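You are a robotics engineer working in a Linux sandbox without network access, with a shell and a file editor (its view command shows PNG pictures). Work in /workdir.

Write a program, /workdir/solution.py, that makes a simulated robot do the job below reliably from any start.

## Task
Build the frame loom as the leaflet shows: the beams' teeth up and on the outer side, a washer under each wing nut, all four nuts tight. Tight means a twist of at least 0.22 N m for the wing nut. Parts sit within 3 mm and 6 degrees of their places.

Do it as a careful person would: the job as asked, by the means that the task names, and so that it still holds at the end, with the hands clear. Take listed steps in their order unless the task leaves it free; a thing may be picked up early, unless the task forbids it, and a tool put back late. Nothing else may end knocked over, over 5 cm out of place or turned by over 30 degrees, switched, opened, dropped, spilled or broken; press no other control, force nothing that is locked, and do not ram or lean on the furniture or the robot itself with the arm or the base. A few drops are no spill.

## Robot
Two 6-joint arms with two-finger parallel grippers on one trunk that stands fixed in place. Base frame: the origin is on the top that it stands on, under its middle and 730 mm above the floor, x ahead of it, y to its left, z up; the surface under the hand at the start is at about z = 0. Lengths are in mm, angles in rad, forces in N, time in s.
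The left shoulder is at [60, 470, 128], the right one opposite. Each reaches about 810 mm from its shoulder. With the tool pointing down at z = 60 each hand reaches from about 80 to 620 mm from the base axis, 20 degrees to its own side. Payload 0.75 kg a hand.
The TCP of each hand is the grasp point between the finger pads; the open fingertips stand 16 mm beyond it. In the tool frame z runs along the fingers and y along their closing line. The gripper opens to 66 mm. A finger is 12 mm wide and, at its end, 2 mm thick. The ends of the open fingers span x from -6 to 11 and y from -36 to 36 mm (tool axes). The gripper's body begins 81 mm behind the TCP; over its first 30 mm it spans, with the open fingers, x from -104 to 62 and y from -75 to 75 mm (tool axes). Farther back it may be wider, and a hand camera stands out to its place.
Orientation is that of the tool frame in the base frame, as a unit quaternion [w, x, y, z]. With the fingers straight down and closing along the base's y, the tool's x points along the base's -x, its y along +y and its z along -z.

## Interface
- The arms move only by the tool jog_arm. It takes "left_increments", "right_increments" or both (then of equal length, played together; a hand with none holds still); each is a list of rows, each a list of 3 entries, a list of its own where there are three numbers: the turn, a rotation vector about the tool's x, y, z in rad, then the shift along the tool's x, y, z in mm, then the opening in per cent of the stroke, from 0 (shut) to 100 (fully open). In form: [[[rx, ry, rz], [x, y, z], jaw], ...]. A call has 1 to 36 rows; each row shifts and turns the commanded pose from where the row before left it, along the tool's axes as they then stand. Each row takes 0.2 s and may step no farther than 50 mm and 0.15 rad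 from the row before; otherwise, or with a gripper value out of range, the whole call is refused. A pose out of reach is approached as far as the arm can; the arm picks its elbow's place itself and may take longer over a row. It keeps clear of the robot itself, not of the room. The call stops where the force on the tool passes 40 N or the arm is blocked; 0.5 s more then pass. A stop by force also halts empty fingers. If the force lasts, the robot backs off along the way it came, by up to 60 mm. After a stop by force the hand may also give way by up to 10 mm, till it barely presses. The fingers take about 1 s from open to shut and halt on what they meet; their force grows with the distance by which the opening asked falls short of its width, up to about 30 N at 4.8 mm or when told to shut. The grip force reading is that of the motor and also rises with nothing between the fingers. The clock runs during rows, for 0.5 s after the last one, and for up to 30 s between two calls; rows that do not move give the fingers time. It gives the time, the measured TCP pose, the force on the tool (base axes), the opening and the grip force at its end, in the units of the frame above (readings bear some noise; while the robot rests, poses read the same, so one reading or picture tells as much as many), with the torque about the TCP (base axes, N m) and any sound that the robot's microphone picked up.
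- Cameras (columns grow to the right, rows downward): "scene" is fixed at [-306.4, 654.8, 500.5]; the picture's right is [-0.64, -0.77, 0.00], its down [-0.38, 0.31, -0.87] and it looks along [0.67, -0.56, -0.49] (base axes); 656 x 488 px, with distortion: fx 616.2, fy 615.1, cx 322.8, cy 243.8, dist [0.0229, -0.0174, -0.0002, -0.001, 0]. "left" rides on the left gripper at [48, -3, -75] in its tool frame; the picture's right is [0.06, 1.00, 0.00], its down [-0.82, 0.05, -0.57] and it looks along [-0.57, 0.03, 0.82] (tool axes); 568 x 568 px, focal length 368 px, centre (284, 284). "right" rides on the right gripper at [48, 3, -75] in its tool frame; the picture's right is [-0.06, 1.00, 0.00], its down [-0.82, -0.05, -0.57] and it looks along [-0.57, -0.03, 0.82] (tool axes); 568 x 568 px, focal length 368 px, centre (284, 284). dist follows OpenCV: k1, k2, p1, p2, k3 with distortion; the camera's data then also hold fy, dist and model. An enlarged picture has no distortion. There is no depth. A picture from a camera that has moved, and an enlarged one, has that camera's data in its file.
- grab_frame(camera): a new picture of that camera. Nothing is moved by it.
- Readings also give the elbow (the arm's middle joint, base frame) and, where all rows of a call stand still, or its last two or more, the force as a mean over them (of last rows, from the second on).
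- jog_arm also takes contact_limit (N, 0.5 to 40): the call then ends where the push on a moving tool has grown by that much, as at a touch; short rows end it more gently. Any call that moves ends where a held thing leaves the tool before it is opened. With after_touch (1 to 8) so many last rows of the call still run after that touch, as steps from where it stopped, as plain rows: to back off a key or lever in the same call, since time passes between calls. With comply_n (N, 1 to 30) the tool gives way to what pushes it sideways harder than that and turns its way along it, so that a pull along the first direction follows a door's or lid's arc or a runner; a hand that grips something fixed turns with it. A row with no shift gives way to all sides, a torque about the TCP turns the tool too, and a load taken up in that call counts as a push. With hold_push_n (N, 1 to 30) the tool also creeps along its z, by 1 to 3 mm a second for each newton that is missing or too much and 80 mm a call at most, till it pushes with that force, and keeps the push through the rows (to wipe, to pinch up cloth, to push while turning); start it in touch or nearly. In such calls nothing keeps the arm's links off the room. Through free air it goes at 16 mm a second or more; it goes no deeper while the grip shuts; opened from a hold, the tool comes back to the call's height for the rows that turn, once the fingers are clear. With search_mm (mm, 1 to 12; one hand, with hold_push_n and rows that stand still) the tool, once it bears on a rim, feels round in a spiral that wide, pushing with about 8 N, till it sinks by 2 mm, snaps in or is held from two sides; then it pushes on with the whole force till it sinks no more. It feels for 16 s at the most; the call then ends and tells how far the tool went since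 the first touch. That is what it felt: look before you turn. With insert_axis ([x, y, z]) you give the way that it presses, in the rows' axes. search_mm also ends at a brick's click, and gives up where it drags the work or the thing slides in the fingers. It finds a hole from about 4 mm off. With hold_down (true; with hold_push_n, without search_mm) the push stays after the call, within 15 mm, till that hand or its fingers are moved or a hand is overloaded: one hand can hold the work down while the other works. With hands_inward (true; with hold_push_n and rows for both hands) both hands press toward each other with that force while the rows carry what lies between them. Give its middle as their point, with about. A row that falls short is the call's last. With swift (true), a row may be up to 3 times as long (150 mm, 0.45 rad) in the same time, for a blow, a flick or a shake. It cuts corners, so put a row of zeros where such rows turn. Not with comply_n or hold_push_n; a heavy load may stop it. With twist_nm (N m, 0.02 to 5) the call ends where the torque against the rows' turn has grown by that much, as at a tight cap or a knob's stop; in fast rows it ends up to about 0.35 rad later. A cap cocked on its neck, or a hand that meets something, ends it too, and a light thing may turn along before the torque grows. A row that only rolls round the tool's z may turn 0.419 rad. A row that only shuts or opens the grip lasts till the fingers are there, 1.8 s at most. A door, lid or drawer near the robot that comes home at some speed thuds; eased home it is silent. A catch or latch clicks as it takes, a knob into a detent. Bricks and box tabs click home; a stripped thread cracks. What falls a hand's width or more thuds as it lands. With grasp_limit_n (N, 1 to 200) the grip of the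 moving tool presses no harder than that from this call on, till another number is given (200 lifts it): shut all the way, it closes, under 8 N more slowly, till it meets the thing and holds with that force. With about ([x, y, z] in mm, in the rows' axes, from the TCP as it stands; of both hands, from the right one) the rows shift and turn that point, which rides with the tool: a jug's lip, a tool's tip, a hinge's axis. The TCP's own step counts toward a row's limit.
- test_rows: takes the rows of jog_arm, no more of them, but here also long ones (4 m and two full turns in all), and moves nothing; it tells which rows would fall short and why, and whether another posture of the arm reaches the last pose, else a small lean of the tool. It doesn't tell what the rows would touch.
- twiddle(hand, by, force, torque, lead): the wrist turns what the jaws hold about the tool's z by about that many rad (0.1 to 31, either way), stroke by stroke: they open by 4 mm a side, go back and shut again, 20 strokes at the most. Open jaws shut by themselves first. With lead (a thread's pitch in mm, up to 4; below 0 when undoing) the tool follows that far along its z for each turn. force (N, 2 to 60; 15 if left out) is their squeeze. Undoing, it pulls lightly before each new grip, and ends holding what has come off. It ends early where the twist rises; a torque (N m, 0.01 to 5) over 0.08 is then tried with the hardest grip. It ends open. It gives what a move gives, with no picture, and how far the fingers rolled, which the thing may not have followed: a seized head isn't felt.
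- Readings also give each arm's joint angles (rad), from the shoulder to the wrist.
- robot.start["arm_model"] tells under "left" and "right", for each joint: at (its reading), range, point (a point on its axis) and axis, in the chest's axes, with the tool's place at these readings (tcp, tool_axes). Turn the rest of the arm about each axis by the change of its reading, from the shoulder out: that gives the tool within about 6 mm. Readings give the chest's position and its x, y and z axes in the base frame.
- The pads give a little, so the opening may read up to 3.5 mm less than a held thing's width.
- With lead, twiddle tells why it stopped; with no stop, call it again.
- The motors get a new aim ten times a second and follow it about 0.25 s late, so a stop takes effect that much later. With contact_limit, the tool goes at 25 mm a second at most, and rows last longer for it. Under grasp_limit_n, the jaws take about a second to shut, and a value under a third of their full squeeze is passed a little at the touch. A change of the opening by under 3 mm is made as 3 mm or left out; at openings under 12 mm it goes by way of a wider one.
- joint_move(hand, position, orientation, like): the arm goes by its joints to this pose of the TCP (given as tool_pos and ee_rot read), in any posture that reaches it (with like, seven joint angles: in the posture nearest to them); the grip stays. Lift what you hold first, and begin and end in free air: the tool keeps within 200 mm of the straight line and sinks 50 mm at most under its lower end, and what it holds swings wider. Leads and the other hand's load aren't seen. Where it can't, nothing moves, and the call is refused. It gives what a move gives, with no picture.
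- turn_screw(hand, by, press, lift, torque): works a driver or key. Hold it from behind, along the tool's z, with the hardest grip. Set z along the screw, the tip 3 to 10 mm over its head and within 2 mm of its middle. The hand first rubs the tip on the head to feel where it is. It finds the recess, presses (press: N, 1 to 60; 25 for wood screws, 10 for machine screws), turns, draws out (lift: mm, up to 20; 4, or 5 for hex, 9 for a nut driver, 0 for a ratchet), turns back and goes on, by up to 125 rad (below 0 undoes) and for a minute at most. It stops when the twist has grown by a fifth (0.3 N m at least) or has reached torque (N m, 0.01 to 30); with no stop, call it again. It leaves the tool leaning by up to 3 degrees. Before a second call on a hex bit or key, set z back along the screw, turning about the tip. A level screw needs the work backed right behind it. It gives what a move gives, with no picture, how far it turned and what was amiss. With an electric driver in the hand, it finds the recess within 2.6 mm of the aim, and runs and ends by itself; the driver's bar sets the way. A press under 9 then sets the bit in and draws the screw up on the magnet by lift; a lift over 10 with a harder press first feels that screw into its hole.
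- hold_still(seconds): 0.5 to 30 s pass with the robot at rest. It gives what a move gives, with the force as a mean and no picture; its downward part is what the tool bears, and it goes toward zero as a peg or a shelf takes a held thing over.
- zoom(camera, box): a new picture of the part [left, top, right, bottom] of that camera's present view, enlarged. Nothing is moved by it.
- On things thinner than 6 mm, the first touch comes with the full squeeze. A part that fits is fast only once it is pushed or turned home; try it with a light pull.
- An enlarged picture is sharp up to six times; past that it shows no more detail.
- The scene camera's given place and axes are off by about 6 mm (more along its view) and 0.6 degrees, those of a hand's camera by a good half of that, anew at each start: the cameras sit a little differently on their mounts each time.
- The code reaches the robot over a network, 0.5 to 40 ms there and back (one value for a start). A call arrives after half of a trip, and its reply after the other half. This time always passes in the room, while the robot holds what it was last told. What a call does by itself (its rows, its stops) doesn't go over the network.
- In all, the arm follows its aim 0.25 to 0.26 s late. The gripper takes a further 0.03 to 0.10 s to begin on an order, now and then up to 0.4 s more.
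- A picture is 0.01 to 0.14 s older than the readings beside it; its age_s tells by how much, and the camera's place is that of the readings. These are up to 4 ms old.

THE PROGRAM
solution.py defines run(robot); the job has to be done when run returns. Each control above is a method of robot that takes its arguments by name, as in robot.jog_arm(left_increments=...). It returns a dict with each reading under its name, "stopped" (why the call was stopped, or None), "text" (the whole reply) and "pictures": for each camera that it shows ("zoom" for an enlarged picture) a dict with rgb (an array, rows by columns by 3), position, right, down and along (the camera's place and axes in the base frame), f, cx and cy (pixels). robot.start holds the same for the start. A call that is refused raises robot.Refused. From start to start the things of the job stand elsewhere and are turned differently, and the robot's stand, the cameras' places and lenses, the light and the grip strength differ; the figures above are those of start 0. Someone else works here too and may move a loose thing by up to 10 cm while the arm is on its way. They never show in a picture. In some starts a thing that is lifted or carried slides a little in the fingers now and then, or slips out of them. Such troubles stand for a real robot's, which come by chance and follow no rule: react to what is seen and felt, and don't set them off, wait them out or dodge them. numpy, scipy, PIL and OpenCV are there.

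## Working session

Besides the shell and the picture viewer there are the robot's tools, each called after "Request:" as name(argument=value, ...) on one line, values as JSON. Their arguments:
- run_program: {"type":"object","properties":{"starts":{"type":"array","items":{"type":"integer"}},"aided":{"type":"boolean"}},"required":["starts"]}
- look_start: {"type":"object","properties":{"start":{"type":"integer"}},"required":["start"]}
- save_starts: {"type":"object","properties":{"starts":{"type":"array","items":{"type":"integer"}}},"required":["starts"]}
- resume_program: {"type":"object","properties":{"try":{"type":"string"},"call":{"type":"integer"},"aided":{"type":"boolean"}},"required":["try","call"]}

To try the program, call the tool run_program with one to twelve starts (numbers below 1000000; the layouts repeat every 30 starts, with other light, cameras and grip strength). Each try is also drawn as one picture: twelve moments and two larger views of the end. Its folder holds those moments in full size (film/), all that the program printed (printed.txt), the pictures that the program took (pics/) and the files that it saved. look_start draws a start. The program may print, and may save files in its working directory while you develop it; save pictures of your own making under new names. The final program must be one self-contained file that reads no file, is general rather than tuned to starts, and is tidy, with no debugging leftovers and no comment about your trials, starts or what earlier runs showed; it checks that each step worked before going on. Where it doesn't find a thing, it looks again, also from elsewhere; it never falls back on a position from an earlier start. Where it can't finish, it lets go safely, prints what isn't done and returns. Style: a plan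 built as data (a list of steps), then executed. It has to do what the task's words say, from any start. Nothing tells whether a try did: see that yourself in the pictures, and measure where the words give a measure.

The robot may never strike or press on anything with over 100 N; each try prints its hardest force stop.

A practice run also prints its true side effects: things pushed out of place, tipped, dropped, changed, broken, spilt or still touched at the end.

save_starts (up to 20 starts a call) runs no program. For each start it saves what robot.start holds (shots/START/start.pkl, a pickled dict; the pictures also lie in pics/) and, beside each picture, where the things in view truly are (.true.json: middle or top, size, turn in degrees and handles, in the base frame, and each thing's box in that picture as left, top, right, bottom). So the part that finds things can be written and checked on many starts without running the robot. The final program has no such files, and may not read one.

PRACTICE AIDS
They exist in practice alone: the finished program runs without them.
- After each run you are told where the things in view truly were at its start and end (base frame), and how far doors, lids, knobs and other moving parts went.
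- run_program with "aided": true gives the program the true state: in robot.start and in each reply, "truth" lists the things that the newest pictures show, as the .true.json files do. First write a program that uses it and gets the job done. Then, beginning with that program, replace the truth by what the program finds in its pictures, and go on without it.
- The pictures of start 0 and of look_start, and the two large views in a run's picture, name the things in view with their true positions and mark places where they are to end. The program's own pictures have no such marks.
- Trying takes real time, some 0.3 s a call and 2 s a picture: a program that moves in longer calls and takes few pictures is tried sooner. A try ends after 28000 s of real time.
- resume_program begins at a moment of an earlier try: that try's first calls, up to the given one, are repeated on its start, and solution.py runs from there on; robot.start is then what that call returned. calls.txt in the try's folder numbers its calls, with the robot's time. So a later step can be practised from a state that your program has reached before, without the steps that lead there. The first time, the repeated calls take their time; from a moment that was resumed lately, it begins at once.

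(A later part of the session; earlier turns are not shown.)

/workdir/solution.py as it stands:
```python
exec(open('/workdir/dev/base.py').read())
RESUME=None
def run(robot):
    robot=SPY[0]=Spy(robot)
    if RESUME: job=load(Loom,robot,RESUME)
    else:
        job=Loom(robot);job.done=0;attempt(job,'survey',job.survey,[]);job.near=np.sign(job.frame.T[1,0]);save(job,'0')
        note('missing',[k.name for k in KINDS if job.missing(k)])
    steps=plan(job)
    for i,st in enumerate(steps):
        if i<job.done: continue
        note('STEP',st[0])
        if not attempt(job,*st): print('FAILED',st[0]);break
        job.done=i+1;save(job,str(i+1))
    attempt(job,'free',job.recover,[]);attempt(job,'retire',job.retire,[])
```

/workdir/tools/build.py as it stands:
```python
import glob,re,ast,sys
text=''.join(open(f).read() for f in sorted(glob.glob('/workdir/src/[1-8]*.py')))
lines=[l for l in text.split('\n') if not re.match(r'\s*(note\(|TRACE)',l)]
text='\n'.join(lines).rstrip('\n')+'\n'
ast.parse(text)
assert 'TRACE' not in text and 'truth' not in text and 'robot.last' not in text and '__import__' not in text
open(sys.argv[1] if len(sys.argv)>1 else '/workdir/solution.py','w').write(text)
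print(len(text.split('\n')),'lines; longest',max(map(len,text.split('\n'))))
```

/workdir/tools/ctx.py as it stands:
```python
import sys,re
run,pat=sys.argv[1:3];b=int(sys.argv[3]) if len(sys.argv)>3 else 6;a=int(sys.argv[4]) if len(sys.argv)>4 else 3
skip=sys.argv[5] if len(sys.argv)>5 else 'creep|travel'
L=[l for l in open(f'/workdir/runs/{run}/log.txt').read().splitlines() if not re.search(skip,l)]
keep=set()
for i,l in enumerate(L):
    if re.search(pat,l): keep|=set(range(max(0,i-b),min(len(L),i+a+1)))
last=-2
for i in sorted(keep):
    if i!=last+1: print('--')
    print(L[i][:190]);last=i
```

```bash
cd /workdir && cat src/70_loom.py
```

```text
# ---------------------------------------------------------------- the loom

REACH = 535.0
PECKS = [(0, 0)] * 3 + [(1, 0), (-1, 0), (0, 1), (0, -1), (1.2, 1.2), (-1.2, -1.2), (-1.2, 1.2), (1.2, -1.2)]
TIGHT = 0.31


class Seat:
    """A part's place on the frame, the yaws in which it fits, how far it slides on, and the loose seats under it."""

    def __init__(self, kind, x, y, z, yaws, depth, below=()):
        self.kind, self.depth, self.below, self.part, self.tries = kind, depth, below, None, 0
        self.poses = [flat(x, y, rad(yaw), z) for yaw in yaws]


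class Loom(Hands):
    """Mounts the parts on the frame. The left hand mounts; the right hand passes it what lies on its side."""

    @property
    def frame(self):
        return self.all(FRAME)[0]

    def loose(self, kind):
        things = [thing for thing in self.all(kind) if thing.parent is None and not thing.lost]
        return sorted(things, key=lambda thing: norm(thing.middle - self.frame.middle))

    def seatings(self, seat, local):
        """The poses in the frame at which the left hand can seat a part that it holds so, easiest first."""
        ways = []
        for place in seat.poses:
            T = self.frame.T @ place @ inv(local)
            cost = strain(self.left, T, shift(z=seat.depth + 30) @ T)
            if cost < np.inf:
                cost += 0.4 * (1 + T[:3, 0] @ unit(self.frame.middle - T[:3, 3]))
                cost += 9 * (seat.kind is NUT and self.left.solve(T)[5] > -0.4)
                ways.append((cost, T, place))
        parts = [thing for thing in self.things if thing.kind in KINDS]
        for cost, T, place in sorted(ways, key=lambda way: way[0]):
            if cost < 3.5 and self.clearance(hand_shape(STROKE), T, parts) > 8:
                yield place

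    def seating(self, seat, local):
        for place in self.seatings(seat, local):
            return place
        raise Trouble('the hand cannot reach the seat of the %s' % seat.kind.name)

    def mounting_hold(self, thing, seat, most, skip=()):
        """A hold of the left hand with which the thing can go straight to its seat."""
        if thing.upright:
            for hold in self.holds([self.left], thing, MOUNTING):
                if hold.cost < most and self.fits_in(hold, skip) and any(True for _ in self.seatings(seat, hold.local)):
                    return hold
        return None

    def fetch(self, seat):
        """Gets a part for the seat into the left hand."""
        def ready(there, thing):
            return self.mounting_hold(there, seat, 0.7, [thing])

        for _ in range(6):
            if not self.loose(seat.kind):
                self.search(seat.kind)
            things = [thing for thing in self.obstacles(seat) if thing.kind is seat.kind] or self.loose(seat.kind)
            for thing in things:
                hold = self.mounting_hold(thing, seat, 1.6)
                if hold:
                    return self.pick(hold)
            if not (seat.kind is WASHER and self.pass_washer(things, ready) or self.prepare(things, ready)):
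                self.inspect(things)
                break
        raise Trouble('no %s can be taken' % seat.kind.name)

    def prepare(self, things, wanted):
        """Makes one move that brings one of the things nearer to standing where it is wanted, if there is one."""
        def slanting(there):
            return sum(abs(hold.pitch) > 0.6 and hold.cost < 1.5 for hold, _ in self.slants(there, [thing])) > (thing.kind is NUT) * 2

        for thing in things:
            way, near = self.move if thing.upright else self.stand_up, RELAY if thing.shape.size < 50 else thing.middle
            if way(thing, near, lambda there: wanted(there, thing)):
                return True
        for thing in things:
            near = RELAY - 100 * EY if thing.shape.size < 50 else thing.middle
            if not thing.upright and (self.roll_over(thing, RELAY) if thing.kind.brink(thing.T) is not None
                                      else not slanting(thing) and self.move(thing, near, slanting)):
                return True
        things = [thing for thing in things if thing.kind is not BLOCK and not self.perch(thing)]
        return any(map(self.tip_off, things)) or any(map(self.drag, things))

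    def pass_washer(self, washers, ready):
        """Lays a washer on a heddle block's prong, where the left hand gets a deep grip on it; or sets a block for that."""
        holds = [hold for washer in washers for hold in self.holds([self.right], washer, MOVING, (0, -20, 20, -36, 36))]
        holds = list(islice(filter(self.fits_in, sorted(holds, key=lambda hold: hold.rank)), 4))
        out, _, height = RIDGES[BLOCK]

        def way(block, stand_in=None):
            self.things.append(block)
            try:
                for hold, x, turn in product(holds, (out, -out), (0, np.pi)):
                    place = block.T @ flat(x, 0, turn - np.arctan2(*hold.grip.axis[1::-1]), height)
                    T = place @ inv(hold.local)
                    if (strain(self.right, T, shift(z=HOVER) @ T) < 1.2 and ready(Thing(WASHER, place), stand_in)
                            and self.admits(T, 30, 18, [hold.thing, stand_in])):
                        return hold, place
                return None
            finally:
                self.things.pop()

        blocks = [block for block in self.loose(BLOCK) if block not in map(self.perch, washers)]
        for block in blocks:
            found = block.upright and way(block)
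            if found:
                self.pick(found[0])
                self.put(self.right, found[1], block)
                return True
        return bool(holds) and self.prepare(blocks, way)

    def tiltings(self, block, skip):
        """Holds by which a heddle block can be tilted where it stands, each with the poses that the hand goes through."""
        for hold in self.holds(self.arms, block, TURNING, (-29, 29)):
            raised = shift(z=10) @ hold.T
            tilted = raised @ PAD @ pose(rot_y(-2.2 * hold.pitch)) @ inv(PAD)
            if strain(hold.arm, tilted) < 2 and self.fits_in(hold, skip) and self.admits(tilted, 32, 32, [block, *skip]):
                yield hold, (raised, tilted, shift(z=HOVER) @ raised)

    def tip_off(self, thing):
        """Tilts the heddle block on or at which the thing has come to lie, or moves it for that; tells whether it did."""
        near = [block for block in self.loose(BLOCK) if block.shape.distance(apply(inv(block.T), [thing.middle]), 9) < 9]
        for block in near:
            for hold, poses in self.tiltings(block, [thing]):
                note('TIP', thing, block.middle)
                thing.lost = True
                self.pick(hold)
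                for T in poses:
                    hold.arm.line(T)
                self.set_aside(hold.arm, block.middle + 70 * unit(RELAY - block.middle))
                return True
            lie = inv(block.T) @ thing.T
            if self.move(block, RELAY, lambda there: any(self.tiltings(there, [block, thing]))):
                thing.local, thing.lost = block.T @ lie, True
                return True
        return False

    def locate_frame(self, arm, view):
        guess = levelled(self.frame.T)
        spread = spread_about(guess, view.T[:3, 3], 1.5, 0.3) + spread_of(3, 0, 0, 1.5)
        if not any(self.fit(self.frame, view, [guess], spread * (mm / 5) ** 2, mm) for mm in (5, 16)):
            self.frame.lost = True
            raise Trouble('the frame is not where it was')

    def vantage(self, T):
        """A pose near T from which the left hand's camera sees the frame past what the hand holds."""
        arm, outward = self.left, np.sign(T[:3, 1] @ (T[:3, 3] - self.frame.middle))
        for far in (65, -60) if arm.held.shape.size > 50 else ():
            P = T @ shift(far, 30 * outward)
            if strain(arm, P) < 2.5 and all(self.room(arm, step, arm.opening, 9) > 8 for step in between(T, P, 15)):
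                return P
        return T @ shift(y=16 * outward * (arm.held.shape.size > 25))

    def approach(self, seat):
        """Carries the part to just over its seat; gives a function for the hand's pose at a height over it."""
        arm, thing = self.left, self.left.held
        place = self.seating(seat, thing.local)

        def goal(up):
            return shift(z=up) @ self.frame.T @ place @ inv(thing.local)

        self.travel(arm, self.vantage(goal(seat.depth + 22)))
        arm.rest()
        if not self.locate_held(arm):
            raise Trouble('the %s does not lie well in the hand' % thing.kind.name)
        self.locate_frame(arm, arm.look(apply(self.frame.T @ place, thing.shape.tips), 45))
        arm.line(goal(seat.depth + 21))
        return goal

    def height(self, goal):
        return apply(self.left.T, TIP)[2] - apply(goal(0), TIP)[2]

    def centred(self, seat):
        """Whether the nut or washer in the hand is seen to have the bolt's end in its hole."""
        arm, thing = self.left, self.left.held
        arm.rest()
        self.locate_held(arm)
        self.locate_frame(arm, arm.look(apply(thing.T, thing.shape.tips), 45))
        off = apply(inv(self.frame.T), thing.T[:3, 3]) - [*seat.poses[0][:2, 3], BOLT_TOP]
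        note('CENTRED', off)
        return norm(off[:2]) < 1.2 and off[2] < (-0.55 if seat.kind is NUT else -1.4)

    def slide_on(self, seat, peck):
        """One try at sliding the part on, shifted by peck; tells whether it went on."""
        arm, goal = self.left, self.approach(seat)
        foot = apply(arm.held.local, arm.held.shape.tips * [1, 1, 0])
        self.align(arm, shift(*peck) @ goal(seat.depth), (7.5, 4.5, 2.3), foot, 0.9)
        arm.creep(shift(*peck) @ goal(seat.depth - 5), TIP, 1.2)
        sunk = seat.depth - self.height(goal)
        note('PECK', arm.held, peck, sunk, np.array(arm.robot.last['left_force']))
        if seat.kind is NUT or seat.kind is WASHER and 1 < sunk <= 2.8:
            if self.centred(seat):
                return True
        elif sunk > 2.8:
            home = max(0, lowest(arm.held.shape, goal(0) @ arm.held.local) - lowest(hand_shape(STROKE), goal(0)))
            for enough in (1.2, 2.2):
                arm.creep(goal(home - 1), TIP, 3)
                note('HOME', home, self.height(goal), np.array(arm.robot.last['left_force']))
                if self.height(goal) < home + enough:
                    return True
                if self.height(goal) > home + 3.5:
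                    break
        arm.line(shift(z=seat.depth + 15 - self.height(goal)) @ arm.T, 6)
        return False

    def obstacles(self, seat):
        """The loose things that lie in the way of a part to this seat."""
        way = [shift(z=up) @ self.frame.T @ seat.poses[0] for up in (3, 14, 25)]
        return [thing for kind in KINDS[2:] for thing in self.loose(kind)
                if any(self.clearance(seat.kind.shape, T, set(self.things) - {thing}, 2) < 1 for T in way)]

    def clear(self, seat):
        """Takes other things off the seat; a part of the right kind that has fallen into it may stay."""
        for thing in self.obstacles(seat):
            local = inv(self.frame.T) @ thing.T
            if thing.kind is not seat.kind:
                note('CLEAR', thing, thing.T)
                if not self.move(thing, thing.middle if thing.shape.size > 50 else RELAY, lambda _: True):
                    self.drag(thing)
                    self.inspect([thing])
                if thing in self.obstacles(seat):
                    raise Trouble('the %s lies in the way' % thing.kind.name)
            elif any(norm(gap(place, local) / [3, 3, seat.depth, 0.3, 0.3, 0.3]) < 1 for place in seat.poses):
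                thing.tried[seat] += 1
                if thing.tried[seat] == 1:
                    seat.part, thing.parent, thing.local = thing, self.frame, local

    def mount(self, seat):
        """Fetches a part and slides it on to its bolts or pegs, or into its slots. A nut gets its first half turn."""
        arm = self.left
        if not seat.part:
            seat.tries += 1
            for below in seat.below if seat.tries > 1 else ():
                self.mount(below)
            if norm((self.frame.T @ seat.poses[0])[:2, 3] - arm.shoulder[:2, 3]) > REACH + 20:
                self.draw_frame()
            self.clear(seat)
        if not seat.part:
            self.fetch(seat)
            if not any(self.slide_on(seat, peck) for peck in PECKS):
                raise Trouble('the %s does not go on' % seat.kind.name)
            if seat.kind is NUT:
                arm.roll(np.pi, 0.2)
            seat.part = arm.held
            self.release(arm, self.frame)
        self.confirm(seat)

    def sits(self, arm, seat):
        """Whether the part is seen in its seat from where the hand is; a nut may sit at any turn and height."""
        thing = seat.part
        place = thing.local = min(seat.poses, key=lambda place: norm(gap(place, thing.local)[3:]))
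        arm.rest()
        view = arm.look(apply(thing.T, thing.shape.tips), 40 if arm.T[2, 3] < 130 else 300)
        self.locate_frame(arm, view)
        if thing.shape.size < 25:
            view = arm.look(apply(thing.T, thing.shape.tips), 9)
        if seat.kind is NUT:
            guesses = [thing.T @ flat(0, 0, rad(yaw), up) for yaw in range(0, 180, 30) for up in (0, 5)]
            found = inv(self.frame.T) @ best_fit(thing.shape, guesses, spread_of(0.7, 2, 2, 20), view, 4).T
            place = thing.local = flat(*place[:2, 3], yaw_of(found), min(found[2, 3], BOLT_TOP - 1.5))
        spread = spread_of(1.5, 0.3, 3 if seat.kind is NUT else 0.5, 0.01 if seat.kind is WASHER else 1.5)
        thing.lost = not self.fit(thing, view, [thing.T], spread, 4)
        note('CONFIRM', thing, not thing.lost, inv(place) @ thing.local, place[2, 3])
        if thing.lost or norm(gap(place, thing.local) / [2.5, 2.5, 2.5, 0.1, 0.1, 0.1]) > 1:
            return False
        thing.local = place
        return True

    def confirm(self, seat):
        """Sees that the part sits in its seat, from further off too before it is given up."""
        thing = seat.part
        if norm(apply(self.left.T, TIP) - thing.middle) < 90 and self.sits(self.left, seat):
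            return
        for arm, T in self.lookouts(apply(self.frame.T, seat.poses[0][:3, 3]))[:2]:
            self.travel(arm, T, STROKE)
            if self.sits(arm, seat):
                return
        thing.attach(None, thing.T)
        seat.part = None
        raise Trouble('the %s does not sit in its place' % thing.kind.name)

    def wrench(self, end, idle):
        """Turns the nut on in small steps, up to the joint angle end; tells whether it got tight."""
        arm, twists, yaw = self.left, [0.0], yaw_of(self.frame.T)
        arm.settle()
        while arm.q[5] < end:
            arm.roll(rad(5))
            twists.append(arm.twist - idle)
            note('TWIST', deg(arm.q[5]), twists[-1], arm.opening)
            if min(twists[-2:]) > TIGHT - 0.03 and np.mean(twists[-2:]) > TIGHT:
                return True
            if twists[-1] > 0.15:
                self.locate_frame(arm, arm.look())
                if abs(wrap(yaw_of(self.frame.T) - yaw)) > rad(3):
                    if np.mean(twists[-2:]) < TIGHT - 0.05:
                        raise Trouble('the frame turns with the nut')
                    return True
        return False

    def follow_nut(self, nut):
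        """The frame creeps while a nut is turned; a picture of the nut tells how far."""
        view = self.left.look(apply(nut.T, nut.shape.tips), 9)
        guesses = [nut.T @ flat(0, 0, rad(yaw), up) for yaw in (-25, 0, 25) for up in (0, -4)]
        f = best_fit(nut.shape, guesses, spread_of(2, 2, 2, 20), view, 4)
        note('FOLLOW', f.share, int(f.count), inv(nut.T) @ f.T)
        if f.share > 0.6 and f.count > 60:
            self.frame.local = shift(*(f.T - nut.T)[:2, 3]) @ self.frame.local

    def screw_down(self, seat):
        """Turns the nut by half turns, gripping its hub between the wings, till it is tight."""
        arm, nut = self.left, seat.part

        def goal():
            ways = [self.frame.T @ pointing((*nut.local[:2, 3], BOLT_TOP + 13), yaw_of(nut.local) + turn)
                    for turn in (0, np.pi)]
            return min(ways, key=lambda T: abs(backward(inv(arm.base) @ T)[5] + np.pi / 2))

        def descend():
            self.align(arm, goal(), (4, 0), [TIP], 2.5, 2.5)
            arm.settle()

        self.travel(arm, shift(z=28) @ goal(), 42)
        descend()
        idle = [0.06]
        for _ in range(20):
            start = arm.aim[5]
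            arm.grip(0)
            note('STROKE', apply(inv(self.frame.T) @ arm.T, 16 * EZ) - nut.local[:3, 3] * [1, 1, 0], deg(arm.q[5]), arm.opening, idle[-1])
            if not 9.5 < arm.opening < 15.5:
                raise Trouble('the fingers missed the wing nut on its bolt')
            try:
                arm.roll(min(np.pi, LIMITS[1, 5] - start), 0.2, twist_nm=0.15)
                idle.append(arm.twist)
            except Stopped:
                if self.wrench(min(start + np.pi, LIMITS[1, 5]), np.median(idle)):
                    break
            arm.grip(42)
            arm.roll(max(-np.pi, LIMITS[0, 5] - arm.aim[5]))
            self.follow_nut(nut)
            if norm(apply(arm.T, TIP) - apply(goal(), TIP)) < 3.2:
                arm.trim(goal())
            else:
                descend()
        else:
            raise Trouble('the wing nut does not get tight')
        arm.roll(arm.q[5] - arm.aim[5])
        arm.grip(30)
        arm.line(shift(z=HOVER) @ arm.T, 20)

    def tighten(self, seat):
        """Puts a nut on its bolt, if there is none, and screws it down tight."""
        self.mount(seat)
        self.screw_down(seat)
        self.confirm(seat)
        if seat.part.local[2, 3] > seat.poses[0][2, 3] + 1.3:
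            raise Trouble('the wing nut is not down on its washer')

    def workable(self, T, reach):
        """Whether the left hand can turn right round over each bolt of a frame at T."""
        bolts = apply(T, [(x, y, BEAM_TOP + 16) for x, y in BOLTS])
        spans = norm(bolts[:, :2] - self.left.shoulder[:2, 3], axis=1)
        fixed = [thing for thing in self.things if thing.kind not in KINDS]
        return spans.max() < reach and spans.min() > 230 and all(
            thing.shape.distance(apply(inv(thing.T), [bolt + up * EZ]), 200) > 120
            for thing in fixed for bolt in bolts for up in (85, 140))

    def frame_berth(self):
        """A workable place for the frame with little in its way; also what it sweeps over, and what lies there."""
        frame, ways = self.frame, []
        start = outline_of(apply(frame.T, frame.shape.tips))
        others = [(thing, thing.footprints()) for thing in self.things
                  if thing is not frame and thing.parent is None and thing.known]
        for x, y, turn in product(range(-180, 41, 10), range(-20, 221, 10), (0, -12, 12, -24, 24)):
            T = levelled(nudge(frame.T, np.r_[x, y, 0, 0, 0, rad(turn)]))
            if self.workable(T, REACH):
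                sweep = outline_of(np.vstack([start, outline_of(apply(T, frame.shape.tips), 14)]))
                met = [thing for thing, outlines in others
                       if any(cv2.intersectConvexConvex(sweep, outline)[0] > 0 for outline in outlines)]
                if all(thing.kind.grips for thing in met):
                    cost = np.hypot(x, y) + 2 * abs(turn) + sum(50 + thing.shape.size / 2 for thing in met)
                    ways.append((cost, T, sweep, met))
        if not ways:
            raise Trouble('there is no place for the frame')
        return min(ways, key=lambda way: way[0])[1:]

    def draw_frame(self):
        """Slides the frame to where the left hand reaches all of it, clearing its way first."""
        arm, frame = self.left, self.frame
        for _ in range(8):
            if self.workable(frame.T, REACH + 14):
                return
            place, sweep, met = self.frame_berth()
            if not met:
                self.travel(arm, next(T for owner, T in self.lookouts(place[:3, 3]) if owner is arm), STROKE)
                self.review(arm)
                place, sweep, met = self.frame_berth()
            note('FRAME', frame.T, '->', place, *met)
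            if met:
                wider = [outline_of(sweep, 8)]
                if not any(self.move(thing, thing.middle, lambda there: True, wider) for thing in met):
                    break
                continue
            holds = [hold for hold in self.holds([arm], frame, MOVING) if self.fits_in(hold)
                     and strain(arm, place @ inv(hold.local)) < 1.5]
            if not holds:
                break
            self.pick(holds[0])
            arm.line(place @ inv(frame.local), 8, learn=False)
            self.release(arm)
            frame.local = levelled(frame.T)
            arm.rest()
            self.locate_frame(arm, arm.look())
        raise Trouble('the frame cannot be brought within reach')

    def recover(self):
        """Frees the hands and looks for what has got lost, so that a step can begin anew."""
        for arm in self.arms:
            if arm.held or lowest(hand_shape(STROKE), arm.T) < 70:
                self.empty(arm)
        for kind in KINDS:
            if any(thing.lost and thing.tried['search'] < 2 for thing in self.all(kind)):
                self.search(kind)
        if any(frame.lost for frame in self.all(FRAME)):
            raise Trouble('the frame is not to be found')

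    def retire(self):
        for arm in self.arms:
            self.park(arm)
```

```bash
cd /workdir && python3 tools/ctx.py 051_start95 "no free way" 12 3 | cut -c1-260 | head -70
```

```text
--
935 t1276 fit frame share 0.95 firm 0.87 140 [-0.17 0.10 0.14 -0.00 -0.01 -0.08]
936 t1277 TWIST -44.27 0.36 12.90
941 t1280 fit frame share 0.77 firm 0.46 82 [0.35 -0.02 -0.32 0.00 0.02 0.01]
942 t1280 fit wing nut share 0.81 firm 0.75 251 [0.03 -0.06 0.01 -0.63 0.50 -0.01]
942 t1280 CONFIRM wing nut True (-0.0 -0.1 0.0|0.0 0.8 -0.0) 37.35
942 t1280 SAVED 10 cpu 42 rss 198
942 t1280 STEP wing nut 4
942 t1280 MOVE wing nut left [144.01 11.33 6.99] -> (266.6 -99.4 7.0|76.4 -56.8 -56.8)
946 t1285 fit wing nut share 0.80 firm 0.78 201 [-0.21 0.75 -0.40 -4.56 -12.00 1.34]
951 t1291 ALIGN 0.12 0.42
951 t1291 grip error (0.1 0.1 -0.4|0.1 -0.3 0.1)
952 t1292 opening 9.00 10
952 t1292 TROUBLE wing nut 4 there is no free way to a place 
958 t1297 fit wing nut share 0.88 firm 0.67 68 [-0.86 1.14 1.10 -7.86 -0.10 4.14]
958 t1297 in hand (-14.3 -2.7 8.5|-45.0 96.7 -92.2)
964 t1303 MOVE wing nut left [138.90 17.71 7.00] -> (254.3 -50.5 7.0|78.6 -52.2 -52.2)
969 t1310 fit wing nut share 0.65 firm 0.60 175 [0.01 1.90 -0.35 -10.47 -14.79 -1.24]
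974 t1316 ALIGN 0.96 0.95
974 t1316 grip error (-0.7 0.6 -1.0|0.0 -0.2 0.3)
975 t1318 opening 32.70 35
975 t1318 TROUBLE wing nut 4 there is no free way to a place 
981 t1322 fit wing nut share 0.96 firm 0.93 273 [-0.09 0.15 -0.60 -0.04 1.91 0.94]
981 t1322 in hand (15.4 0.0 10.8|-81.8 -60.3 80.9)
987 t1328 MOVE wing nut left [138.30 17.30 7.00] -> (237.1 -64.8 7.0|72.7 63.7 63.7)
```

```bash
cd /workdir && grep -n -B3 -A1 "no free way" runs/051_start95/log.txt | cut -c1-260; cat src/40_arm.py
```

```text
604-951 t1291 grip error (0.1 0.1 -0.4|0.1 -0.3 0.1)
605-952 t1292 opening 9.00 10
606-952 t1292 travel left (254.2 -90.9 39.2|-24.8 -174.5 5.8) room -inf 0
607:952 t1292 TROUBLE wing nut 4 there is no free way to a place 
608-954 t1294 travel left (128.9 25.3 39.2|25.0 -175.6 7.2) room 14.00 1
--
620-974 t1316 grip error (-0.7 0.6 -1.0|0.0 -0.2 0.3)
621-975 t1318 opening 32.70 35
622-975 t1318 travel left (241.6 -59.4 39.0|-159.0 -32.1 6.8) room -inf 0
623:975 t1318 TROUBLE wing nut 4 there is no free way to a place 
624-977 t1320 travel left (136.7 11.1 39.0|-147.4 -71.1 12.9) room 14.00 1


# ---------------------------------------------------------------- arms

LIMITS = np.array([[-2.5, -1.6, 0.5, -1.9, 0.12, -3.0], [2.5, 1.2, 3.0, 1.9, 2.15, 3.0]])
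LINKS = [(0, 0, 0), (0, 0, 0), (59.55, 0, 300), (0, 0, 200), (0, 0, 100), (0, 0, 199.8)]
UPPER, FORE, HAND, KINK = np.hypot(59.55, 300), 300.0, 199.8, np.arctan2(59.55, 300)
STROKE = 66.0
# how far off the base, the joint zeros, the camera mount and the sag of three joints may be
DOUBTS = np.r_[6, 6, 3, 0.012, 0.012, 0.02, rad([2, 2, 2, 4, 3, 4]), 4, 4, 4, [0.006] * 3, [0.01] * 3]


class Stopped(Exception):
    """A move ended before its last row."""


def chain(q):
    """The joints' poses, from the shoulder; the last one is the tool's."""
    R, p, joints = np.eye(3), np.zeros(3), []
    for angle, link, turn in zip(q, LINKS, (rot_z, rot_y, rot_y, rot_z, rot_y, rot_z)):
        p = p + R @ link
        R = R @ turn(angle)
        joints.append(pose(R, p))
    return joints


def forward(q):
    return chain(q)[-1]


def sagging(q):
    """How the joints give under the arm's weight, for each of the three sag figures."""
    fore = np.sin(q[1] + q[2])
    return np.eye(6)[:, [1, 2, 4]] * [(np.sin(q[1] + 0.2) + fore) / 2, fore, np.sin(q[1] + q[2] + q[4])]


def backward(T):
    """The joint angles for a pose of the tool; beyond reach the elbow is straight."""
    x, y, z = T[:3, 3] - HAND * T[:3, 2]
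    cosine = np.clip((x * x + y * y + z * z - UPPER ** 2 - FORE ** 2) / (2 * UPPER * FORE), -1, 1)
    bend, waist = np.arccos(cosine), np.arctan2(y, x)
    lean = np.arctan2(np.hypot(x, y), z) - np.arctan2(FORE * np.sin(bend), UPPER + FORE * cosine) - KINK
    M = (rot_z(waist) @ rot_y(lean + bend + KINK)).T @ T[:3, :3]
    return np.array([waist, lean, bend + KINK, np.arctan2(M[1, 2], M[0, 2]),
                     np.arccos(np.clip(M[2, 2], -1, 1)), np.arctan2(M[2, 1], -M[2, 0])])


def from_quaternion(wxyz):
    w, v = wxyz[0], np.array(wxyz[1:])
    return rot(unit(v) * 2 * np.arctan2(norm(v), w))


def to_quaternion(R):
    turn = rot_log(R)
    return [np.cos(norm(turn) / 2), *unit(turn) * np.sin(norm(turn) / 2)]


def camera_pose(picture):
    u, _, v = np.linalg.svd(np.array([picture['right'], picture['down'], picture['along']]).T)
    return pose(u @ v, picture['position'])


def turning(axes, centres, point):
    return np.c_[np.cross(axes, point - centres), axes].T


def between(A, B, pace, turn=0.12):
    """Poses along the straight way from A to B."""
    step = gap(A, B)
    n = int(max(1, np.ceil(norm(step[:3]) / pace), np.ceil(norm(step[3:]) / turn)))
    return [nudge(A, step * i / n) for i in range(1, n + 1)]


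def joint_steps(a, b, pace):
    """Joint angles from a to b, so that the tool moves by about pace at a time."""
    n = int(max(norm(forward(a)[:3, 3] - forward(b)[:3, 3]) / pace, abs(b - a).max() * 280 / pace)) + 1
    return [a + (b - a) * i / n for i in range(1, n + 1)]


class Arm:
    """Moves one arm. Poses are true ones, as far as the calibration in self.errors tells."""

    def __init__(self, robot, side):
        self.robot, self.side = robot, side
        start = robot.start
        self.shoulder = shift(*np.add(start['arm_model'][side]['point'][1], start['chest position']))
        hand = 1 if side == 'left' else -1
        self.given_mount = pose(rot_z(rad(90 - 3.43 * hand)) @ rot_x(rad(-35.07)), (48, -2.88 * hand, -74.7))
        self.errors, self.calibrated, self.skews, self.grey = np.zeros(len(DOUBTS)), False, [], None
        self.lens = {key: start['pictures'][side][key] for key in ('f', 'cx')}
        self.note(start)
        self.aim, self.bias, self.way = self.q.copy(), np.zeros(6), np.zeros(6)
        self.jaw, self.held, self.width = STROKE, None, 0.0

    def note(self, reply):
        self.read = pose(from_quaternion(reply[self.side + '_ee_rot']), reply[self.side + '_tool_pos'])
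        self.q, self.elbow = self.joints_of(self.read), reply[self.side + '_joint angles'][3]
        self.opening, self.force = reply[self.side + '_opening'], norm(reply[self.side + '_force'])
        self.twist = -self.read[:3, 2] @ reply[self.side + '_torque']

    def joints_of(self, read):
        return backward(inv(self.shoulder) @ read)

    @property
    def base(self):
        return nudge(self.shoulder, self.errors[:6])

    @property
    def mount(self):
        return nudge(self.given_mount, self.errors[12:18])

    @property
    def T(self):
        return self.tool_at(self.q)

    def offsets(self, q):
        return self.errors[6:12] + sagging(q) @ self.errors[18:]

    def tool_at(self, q):
        return self.base @ forward(q + self.offsets(q))

    def slopes(self, q, point):
        """How each joint shifts and turns what is at this point."""
        joints = self.base @ np.array(chain(q + self.offsets(q)))
        return turning(joints[range(6), :3, [2, 1, 1, 2, 1, 2]], joints[:, :3, 3], point)

    def solve(self, T, slack=0.0):
        """The joint readings at which the tool truly stands at T, or None; they may be cut short by slack."""
        true = backward(inv(self.base) @ T)
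        q = true - self.offsets(true - self.offsets(true))
        q[5] = self.q[5] + wrap(q[5] - self.q[5]) if abs(q[5]) > 3 else q[5]
        return np.clip(q, *LIMITS) if (abs(np.clip(q, *LIMITS) - q) <= slack).all() else None

    @staticmethod
    def friction(q):
        """How far each joint trails its aim while it moves."""
        load = (np.sin(q[1] + 0.2) + np.sin(q[1] + q[2])) / 2
        return rad([0.2, 0.15 + 0.5 * load, 0.33, 0.08, 0.05, 0.25])

    def send(self, aims, jaws, **options):
        """Plays one row for each of the aims, which are joint angles."""
        last, rows = forward(self.aim), []
        for aim, jaw in zip(aims, jaws):
            T = forward(aim)
            for part in between(last, T, 49, 0.148):
                step = inv(last) @ part
                rows.append([rot_log(step[:3, :3]).tolist(), step[:3, 3].tolist(), 100 * jaw / STROKE])
                last = part
        self.aim, self.jaw = aims[-1], jaws[-1]
        self.play(rows, **options)

    def play(self, rows, **options):
        for i in range(0, len(rows), 36):
            reply = self.robot.jog_arm(**{self.side + '_increments': rows[i:i + 36]}, **options)
            self.note(reply)
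            short = [text for key, text in reply.items() if 'out of reach' in key]
            if reply['stopped'] or short:
                self.aim, self.way = self.q.copy(), np.zeros(6)
                raise Stopped(reply['stopped'] or 'the hand fell short in ' + short[0])

    def follow(self, path, jaw=None, learn=True):
        """Runs through joint angles, leading each joint by its friction."""
        before = self.q
        heading, aims = np.zeros(6), []
        for q, last in zip(path, [before] + path[:-1]):
            heading = np.clip(heading + (q - last) / rad(0.06), -1, 1)
            aims.append(q + self.bias + heading * self.friction(q))
        self.way = heading
        self.send(aims, [self.jaw if jaw is None else jaw] * len(aims))
        if learn:
            moved = np.clip((self.q - before) / rad(0.1), -1, 1) if len(path) == 1 else heading
            band = self.friction(self.q)
            lag = self.aim - self.q
            bias = np.where(abs(moved) == 1, lag - moved * band, np.clip(self.bias, lag - 0.7 * band, lag + 0.7 * band))
            if abs(bias).max() > 0.045 and self.force < 10:
                # no free arm lags so much: its commanded pose is not the one on record
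                note('REBASE', deg(bias), self.force)
                self.aim, bias = self.aim - bias, np.zeros(6)
            self.bias = bias.clip(-0.045, 0.045)

    def line(self, T, pace=30.0, jaw=None, learn=True):
        path = [self.solve(P, 0.05) for P in between(self.T, T, pace)]
        if any(q is None for q in path):
            raise Stopped('the way leads out of reach')
        self.follow(path, jaw, learn)

    def creep(self, T, point, pace=4.0):
        """A short, exact step of the tool's point: the wrist makes up for big joints that would have to turn back."""
        weights = np.array([1, 1, 0.5, 25, 25, 80])
        miss = gap(self.T @ shift(*point), T @ shift(*point))
        slopes = self.slopes(self.q, apply(self.T, point))
        free, sinking = np.ones(6, bool), np.linalg.solve(slopes, np.eye(6)[2] * miss[2])
        for _ in range(4):
            step = np.linalg.lstsq(slopes * free * weights[:, None], miss * weights, rcond=None)[0] * free
            free[:3] &= ((step * self.way >= 0) | (step * sinking > rad(0.15) ** 2))[:3]
        way = np.where(abs(step) > rad(0.02), np.sign(step), self.way)
        wound = self.aim + (way - self.way) * self.friction(self.q)
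        self.way, n = way, int(norm(miss[:3]) / pace) + 1
        self.send([wound + step * min(i, n) / n for i in range(1, n + 3)], [self.jaw] * (n + 2))
        note('  creep', miss * [1, 1, 1, 57.3, 57.3, 57.3], '->', gap(self.T @ shift(*point), T @ shift(*point)) * [1, 1, 1, 57.3, 57.3, 57.3], 'lag', deg(self.aim - self.q), way.astype(int))

    def swing(self, q, pace=40.0, jaw=None):
        """Goes to the joint angles q with all joints turning evenly."""
        self.follow(joint_steps(self.q, q, pace), jaw)

    def unlock(self):
        """Bends an elbow that stands straight or beyond: it follows the shoulder when the stretched arm is lowered."""
        self.aim, straight = self.q.copy(), np.r_[self.q[0], 0.8, KINK, 0, 1.9, self.q[5]]
        outward = -unit(inv(forward(straight))[:3, 3] + HAND * EZ)
        with suppress(Stopped):
            self.send([straight], [STROKE])
        with suppress(Stopped):
            self.play([[[0, 0, 0], (8 * outward).tolist(), 100]] * 2)
        self.aim = straight
        self.send([straight + [0, -0.025, 0.2, 0, -0.175, 0], straight + [0, -0.13, 0.45, 0, -0.32, 0]], [STROKE] * 2)
        if self.elbow < 0.35:
            raise Stopped('the %s elbow does not bend' % self.side)

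    def jump(self, q):
        """Goes to the joint angles q by the robot's own way, which sets the commanded pose anew."""
        if self.elbow < 0.35:
            self.unlock()
        T = self.shoulder @ forward(q)
        self.note(self.robot.joint_move(hand=self.side, position=T[:3, 3].tolist(), like=np.insert(q, 2, 0).tolist(),
                                        orientation=list(map(float, to_quaternion(T[:3, :3])))))
        arrived = abs(self.q - q).max() < 0.06
        self.aim, self.way = q.copy() if arrived else self.q.copy(), np.zeros(6)
        if not arrived:
            raise Stopped('the %s arm does not get to its place' % self.side)

    def settle(self):
        """Takes the lead off the joints, which would else sink slowly on."""
        self.way = np.zeros(6)
        self.send([np.r_[(self.q + self.bias)[:5], self.aim[5]]], [self.jaw])

    def trim(self, T):
        """Eases the hand toward T, but for its roll, where it works in one place for long."""
        q = self.solve(T)
        if q is not None and norm(apply(T, 16 * EZ) - apply(self.T, 16 * EZ)) > 1:
            self.send([self.aim + 0.6 * (q - self.q) * (np.arange(6) < 5)], [self.jaw])

    def roll(self, angle, pace=0.4, **options):
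        """Turns the last joint alone."""
        n = int(abs(angle) / pace) + 1
        self.aim = self.aim + angle * np.eye(6)[5]
        self.play([[[0, 0, angle / n], [0, 0, 0], 100 * self.jaw / STROKE]] * n, **options)

    def rest(self):
        self.send([self.aim], [self.jaw])

    def grip(self, jaw, **options):
        self.send([self.aim], [jaw], **options)

    def look(self, points=None, rim=0.0):
        """A picture from the hand's camera, enlarged round the points if there are any."""
        if points is None:
            picture = self.robot.grab_frame(camera=self.side)['pictures'][self.side]
        else:
            local = apply(inv(self.T @ self.mount), points)
            at = local[:, :2] / np.maximum(local[:, 2:], 1) * self.lens['f'] + self.lens['cx']
            at = np.clip(at, 0, 2 * self.lens['cx'])
            half = np.ptp(at, axis=0).max() / 2 + 8 + rim * self.lens['f'] / max(60, local[:, 2].mean())
            half = np.clip(half, 50, self.lens['cx'])
            middle = np.clip((at.min(0) + at.max(0)) / 2, half, 2 * self.lens['cx'] - half)
            box = np.r_[middle - half, middle + half].round().astype(int).tolist()
            picture = self.robot.zoom(camera=self.side, box=box)['pictures']['zoom']
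        read = camera_pose(picture) @ inv(self.given_mount)
        self.skews.append(read[:3, 3] - self.read[:3, 3])
        view = View(picture, self.grey)
        view.q, view.opening = self.joints_of(shift(*-np.median(self.skews, 0)) @ read), self.opening
        self.grey = view.grey if self.grey is None else self.grey
        return self.place(view)

    def place(self, view):
        """Gives the view its camera's pose by the present calibration, and masks the fingers."""
        view.tool = self.tool_at(view.q)
        view.T = view.tool @ self.mount
        fingers = view.paint(hand_shape(round(view.opening), False), view.tool) >= 0
        width = int((1.2 if self.calibrated else 7) * view.f / 100) * 2 + 1
        view.blocked = cv2.dilate(fingers.astype(np.uint8), np.ones((width, width))) > 0
        return view


class Sight:
    """A thing's pose as a hand's camera saw it; the thing None stands for that hand's fingertips."""

    def __init__(self, arm, view, thing, T, covariance):
        self.arm, self.q, self.thing, self.seen = arm, view.q, thing, inv(view.T) @ T
        self.weight = np.linalg.inv(np.linalg.cholesky(covariance))

    def miss(self):
        """The weighted miss, and its slopes against the arm's errors."""
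        arm = self.arm
        tool = arm.tool_at(self.q) if self.thing else np.eye(4)
        camera = tool @ arm.mount
        seen, target = (camera @ self.seen, self.thing.T) if self.thing else (camera @ self.seen @ PAD, PAD)
        at = seen[:3, 3]
        swing = arm.slopes(self.q, at) * bool(self.thing)
        slopes = np.c_[np.c_[np.eye(6, 3), turning(np.eye(3), arm.base[:3, 3], at)] * bool(self.thing), swing,
                       np.eye(6, 3) @ tool[:3, :3], turning(tool[:3, :3].T, camera[:3, 3], at), swing @ sagging(self.q)]
        return self.weight @ gap(target, seen), self.weight @ slopes * DOUBTS


def calibrate(sights):
    """Fits the arms' errors, and the places of the things, to all the sights."""
    arms = list(dict.fromkeys(sight.arm for sight in sights))
    things = list(dict.fromkeys(sight.thing for sight in sights if sight.thing))
    n, slide = len(DOUBTS), np.eye(6)[:, [0, 1, 5]] * [50, 50, 0.2]
    for turn in range(6):
        miss, J = np.zeros((len(sights), 6)), np.zeros((len(sights), 6, n * len(arms) + 3 * len(things)))
        for i, sight in enumerate(sights):
            miss[i], J[i, :, n * arms.index(sight.arm):][:, :n] = sight.miss()
            if sight.thing:
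                J[i, :, n * len(arms) + 3 * things.index(sight.thing):][:, :3] = -sight.weight @ slide
        J, sizes = J.reshape(miss.size, -1), norm(miss, axis=1)
        trust = 1 / (1 + (turn > 1) * (sizes / max(6, 2.5 * np.median(sizes))) ** 4)
        x = np.concatenate([arm.errors / DOUBTS for arm in arms] + [np.zeros(3 * len(things))])
        weighted = J.T * np.repeat(trust, 6)
        step = -np.linalg.solve(weighted @ J + np.eye(len(x)), weighted @ miss.ravel() + x)
        for arm, change in zip(arms, step[:n * len(arms)].reshape(-1, n)):
            arm.errors = arm.errors + change * DOUBTS
        for thing, change in zip(things, step[n * len(arms):].reshape(-1, 3)):
            thing.local = nudge(thing.local, slide @ change)
    return sizes
```

```bash
cd /workdir && cat src/10_geometry.py; grep -n -A8 "def turned_like\|def settled\|def grounded" src/*.py
```

```text
"""Builds the frame loom: beams, washers, wing nuts, lease stick, heddle blocks, heddle bar."""
from collections import Counter
from contextlib import suppress
from functools import lru_cache
from itertools import islice, product

import cv2
import numpy as np

cv2.setNumThreads(1)
rad, deg, norm = np.radians, np.degrees, np.linalg.norm
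EX, EY, EZ = np.eye(3)


# ---------------------------------------------------------------- rigid motions

def rot(vector):
    return cv2.Rodrigues(np.asarray(vector, float))[0]


def rot_log(R):
    sine = np.array([R[2, 1] - R[1, 2], R[0, 2] - R[2, 0], R[1, 0] - R[0, 1]]) / 2
    angle = np.arctan2(norm(sine), (np.trace(R) - 1) / 2)
    if angle > 3:
        return cv2.Rodrigues(np.ascontiguousarray(R))[0].ravel()
    return sine * (angle / norm(sine) if angle > 1e-9 else 1)


def rot_x(a):
    c, s = np.cos(a), np.sin(a)
    return np.array([[1, 0, 0], [0, c, -s], [0, s, c]])


def rot_y(a):
    c, s = np.cos(a), np.sin(a)
    return np.array([[c, 0, s], [0, 1, 0], [-s, 0, c]])


def rot_z(a):
    c, s = np.cos(a), np.sin(a)
    return np.array([[c, -s, 0], [s, c, 0], [0, 0, 1]])


def pose(R=None, p=(0, 0, 0)):
    T = np.eye(4)
    if R is not None:
        T[:3, :3] = R
    T[:3, 3] = p
    return T


def shift(x=0.0, y=0.0, z=0.0):
    return pose(None, (x, y, z))


def flat(x, y, yaw, z=0.0):
    return pose(rot_z(yaw), (x, y, z))


def inv(T):
    return pose(T[:3, :3].T, -T[:3, :3].T @ T[:3, 3])


def apply(T, points):
    return np.asarray(points, float) @ T[:3, :3].T + T[:3, 3]


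def nudge(T, step):
    """T shifted by step[:3] and turned about its own origin by step[3:], along the outer axes."""
    return pose(rot(step[3:]) @ T[:3, :3], T[:3, 3] + step[:3])


def gap(A, B):
    """The step for which nudge(A, step) is B."""
    return np.concatenate([B[:3, 3] - A[:3, 3], rot_log(B[:3, :3] @ A[:3, :3].T)])


def unit(v):
    v = np.asarray(v, float)
    return v / np.maximum(norm(v, axis=-1, keepdims=True), 1e-12)


def wrap(a):
    return (a + np.pi) % (2 * np.pi) - np.pi


def yaw_of(T):
    return np.arctan2(T[1, 0], T[0, 0])


def dot(a, b):
    return (a * b).sum(-1)
src/25_parts.py:168:def grounded(shape, T):
src/25_parts.py-169-    return shift(z=-lowest(shape, T)) @ T
src/25_parts.py-170-
src/25_parts.py-171-
src/25_parts.py-172-FRAME = Kind('frame', 1, frame_shape(), [WOOD, BRASS], 360, [Grip(MOVING, (-15, y, 11), EY, 28) for y in (-85, 85)])
src/25_parts.py-173-WARP_BEAM = Kind('warp beam', 2, slat_shape(30, 210, 16, BEAM, range(-54, 55, 9)), [BEAM], 360,
src/25_parts.py-174-                 slat_grips(6.5, 30) + side_grips(-7, 16, 100) + side_grips(10, 23, 54), tumbles=(90, -90, -162.4))
src/25_parts.py-175-STICK = Kind('lease stick', 1, slat_shape(20, 200, 9, RED), [RED], 180,
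src/25_parts.py-176-             slat_grips(4.3, 20) + side_grips(0, 9, 100), tumbles=(90,))
--
src/50_bench.py:62:def turned_like(T, other):
src/50_bench.py-63-    """T, turned about the vertical to lie as much like the other pose as it can."""
src/50_bench.py-64-    M = other[:3, :3] @ T[:3, :3].T
src/50_bench.py-65-    return nudge(T, np.eye(6)[5] * np.arctan2(M[1, 0] - M[0, 1], M[0, 0] + M[1, 1]))
src/50_bench.py-66-
src/50_bench.py-67-
src/50_bench.py-68-def faced_up(T):
src/50_bench.py-69-    """The pose of the same washer, with its axis upward and its y level."""
src/50_bench.py-70-    axis = T[:3, 2] * np.sign(T[2, 2])
--
src/50_bench.py:75:def settled(shape, T):
src/50_bench.py-76-    return grounded(shape, pose(squared(T), T[:3, 3]))
src/50_bench.py-77-
src/50_bench.py-78-
src/50_bench.py-79-class Bench:
src/50_bench.py-80-    """Finds the things and keeps track of them."""
src/50_bench.py-81-
src/50_bench.py-82-    def __init__(self):
src/50_bench.py-83-        self.things, self.sights = [Thing(STAND, np.eye(4))], []
```

```bash
cd /workdir && python3 tools/build.py && cp solution.py dev/final_v1.py && grep -n "#" solution.py | cut -c1-170; python3 -m pyflakes solution.py 2>&1 | head; grep -n "open(\|import \|print(" solution.py
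```

```text
2315 lines; longest 134
15:# ---------------------------------------------------------------- rigid motions
95:# ---------------------------------------------------------------- shapes
219:# ---------------------------------------------------------------- the loom's parts and the hand
408:# ridges that a washer overhangs on both sides: their distance from the middle, half length and height
412:# ---------------------------------------------------------------- pictures
414:# hue (degrees), saturation and log brightness, all against the table's grey
423:# the same, widened for edges, which have to be found in glare and shade too
711:# ---------------------------------------------------------------- arms
717:# how far off the base, the joint zeros, the camera mount and the sag of three joints may be
884:                # no free arm lags so much: its commanded pose is not the one on record
1033:# ---------------------------------------------------------------- what lies on the bench
1344:# ---------------------------------------------------------------- reaching and looking
1346:# x, y (mirrored for the right arm), z; heading, pitch and roll of the hand in degrees
1574:# ---------------------------------------------------------------- picking up and putting down
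1841:# ---------------------------------------------------------------- the loom
2267:# ---------------------------------------------------------------- the plan
python3.13: No module named pyflakes
2:from collections import Counter
3:from contextlib import suppress
4:from functools import lru_cache
5:from itertools import islice, product
7:import cv2
8:import numpy as np
2300:            print('%s: %s' % (name, trouble))
2314:    print('Not done: ' + ', '.join(undone) if undone else 'The loom is built.')
```

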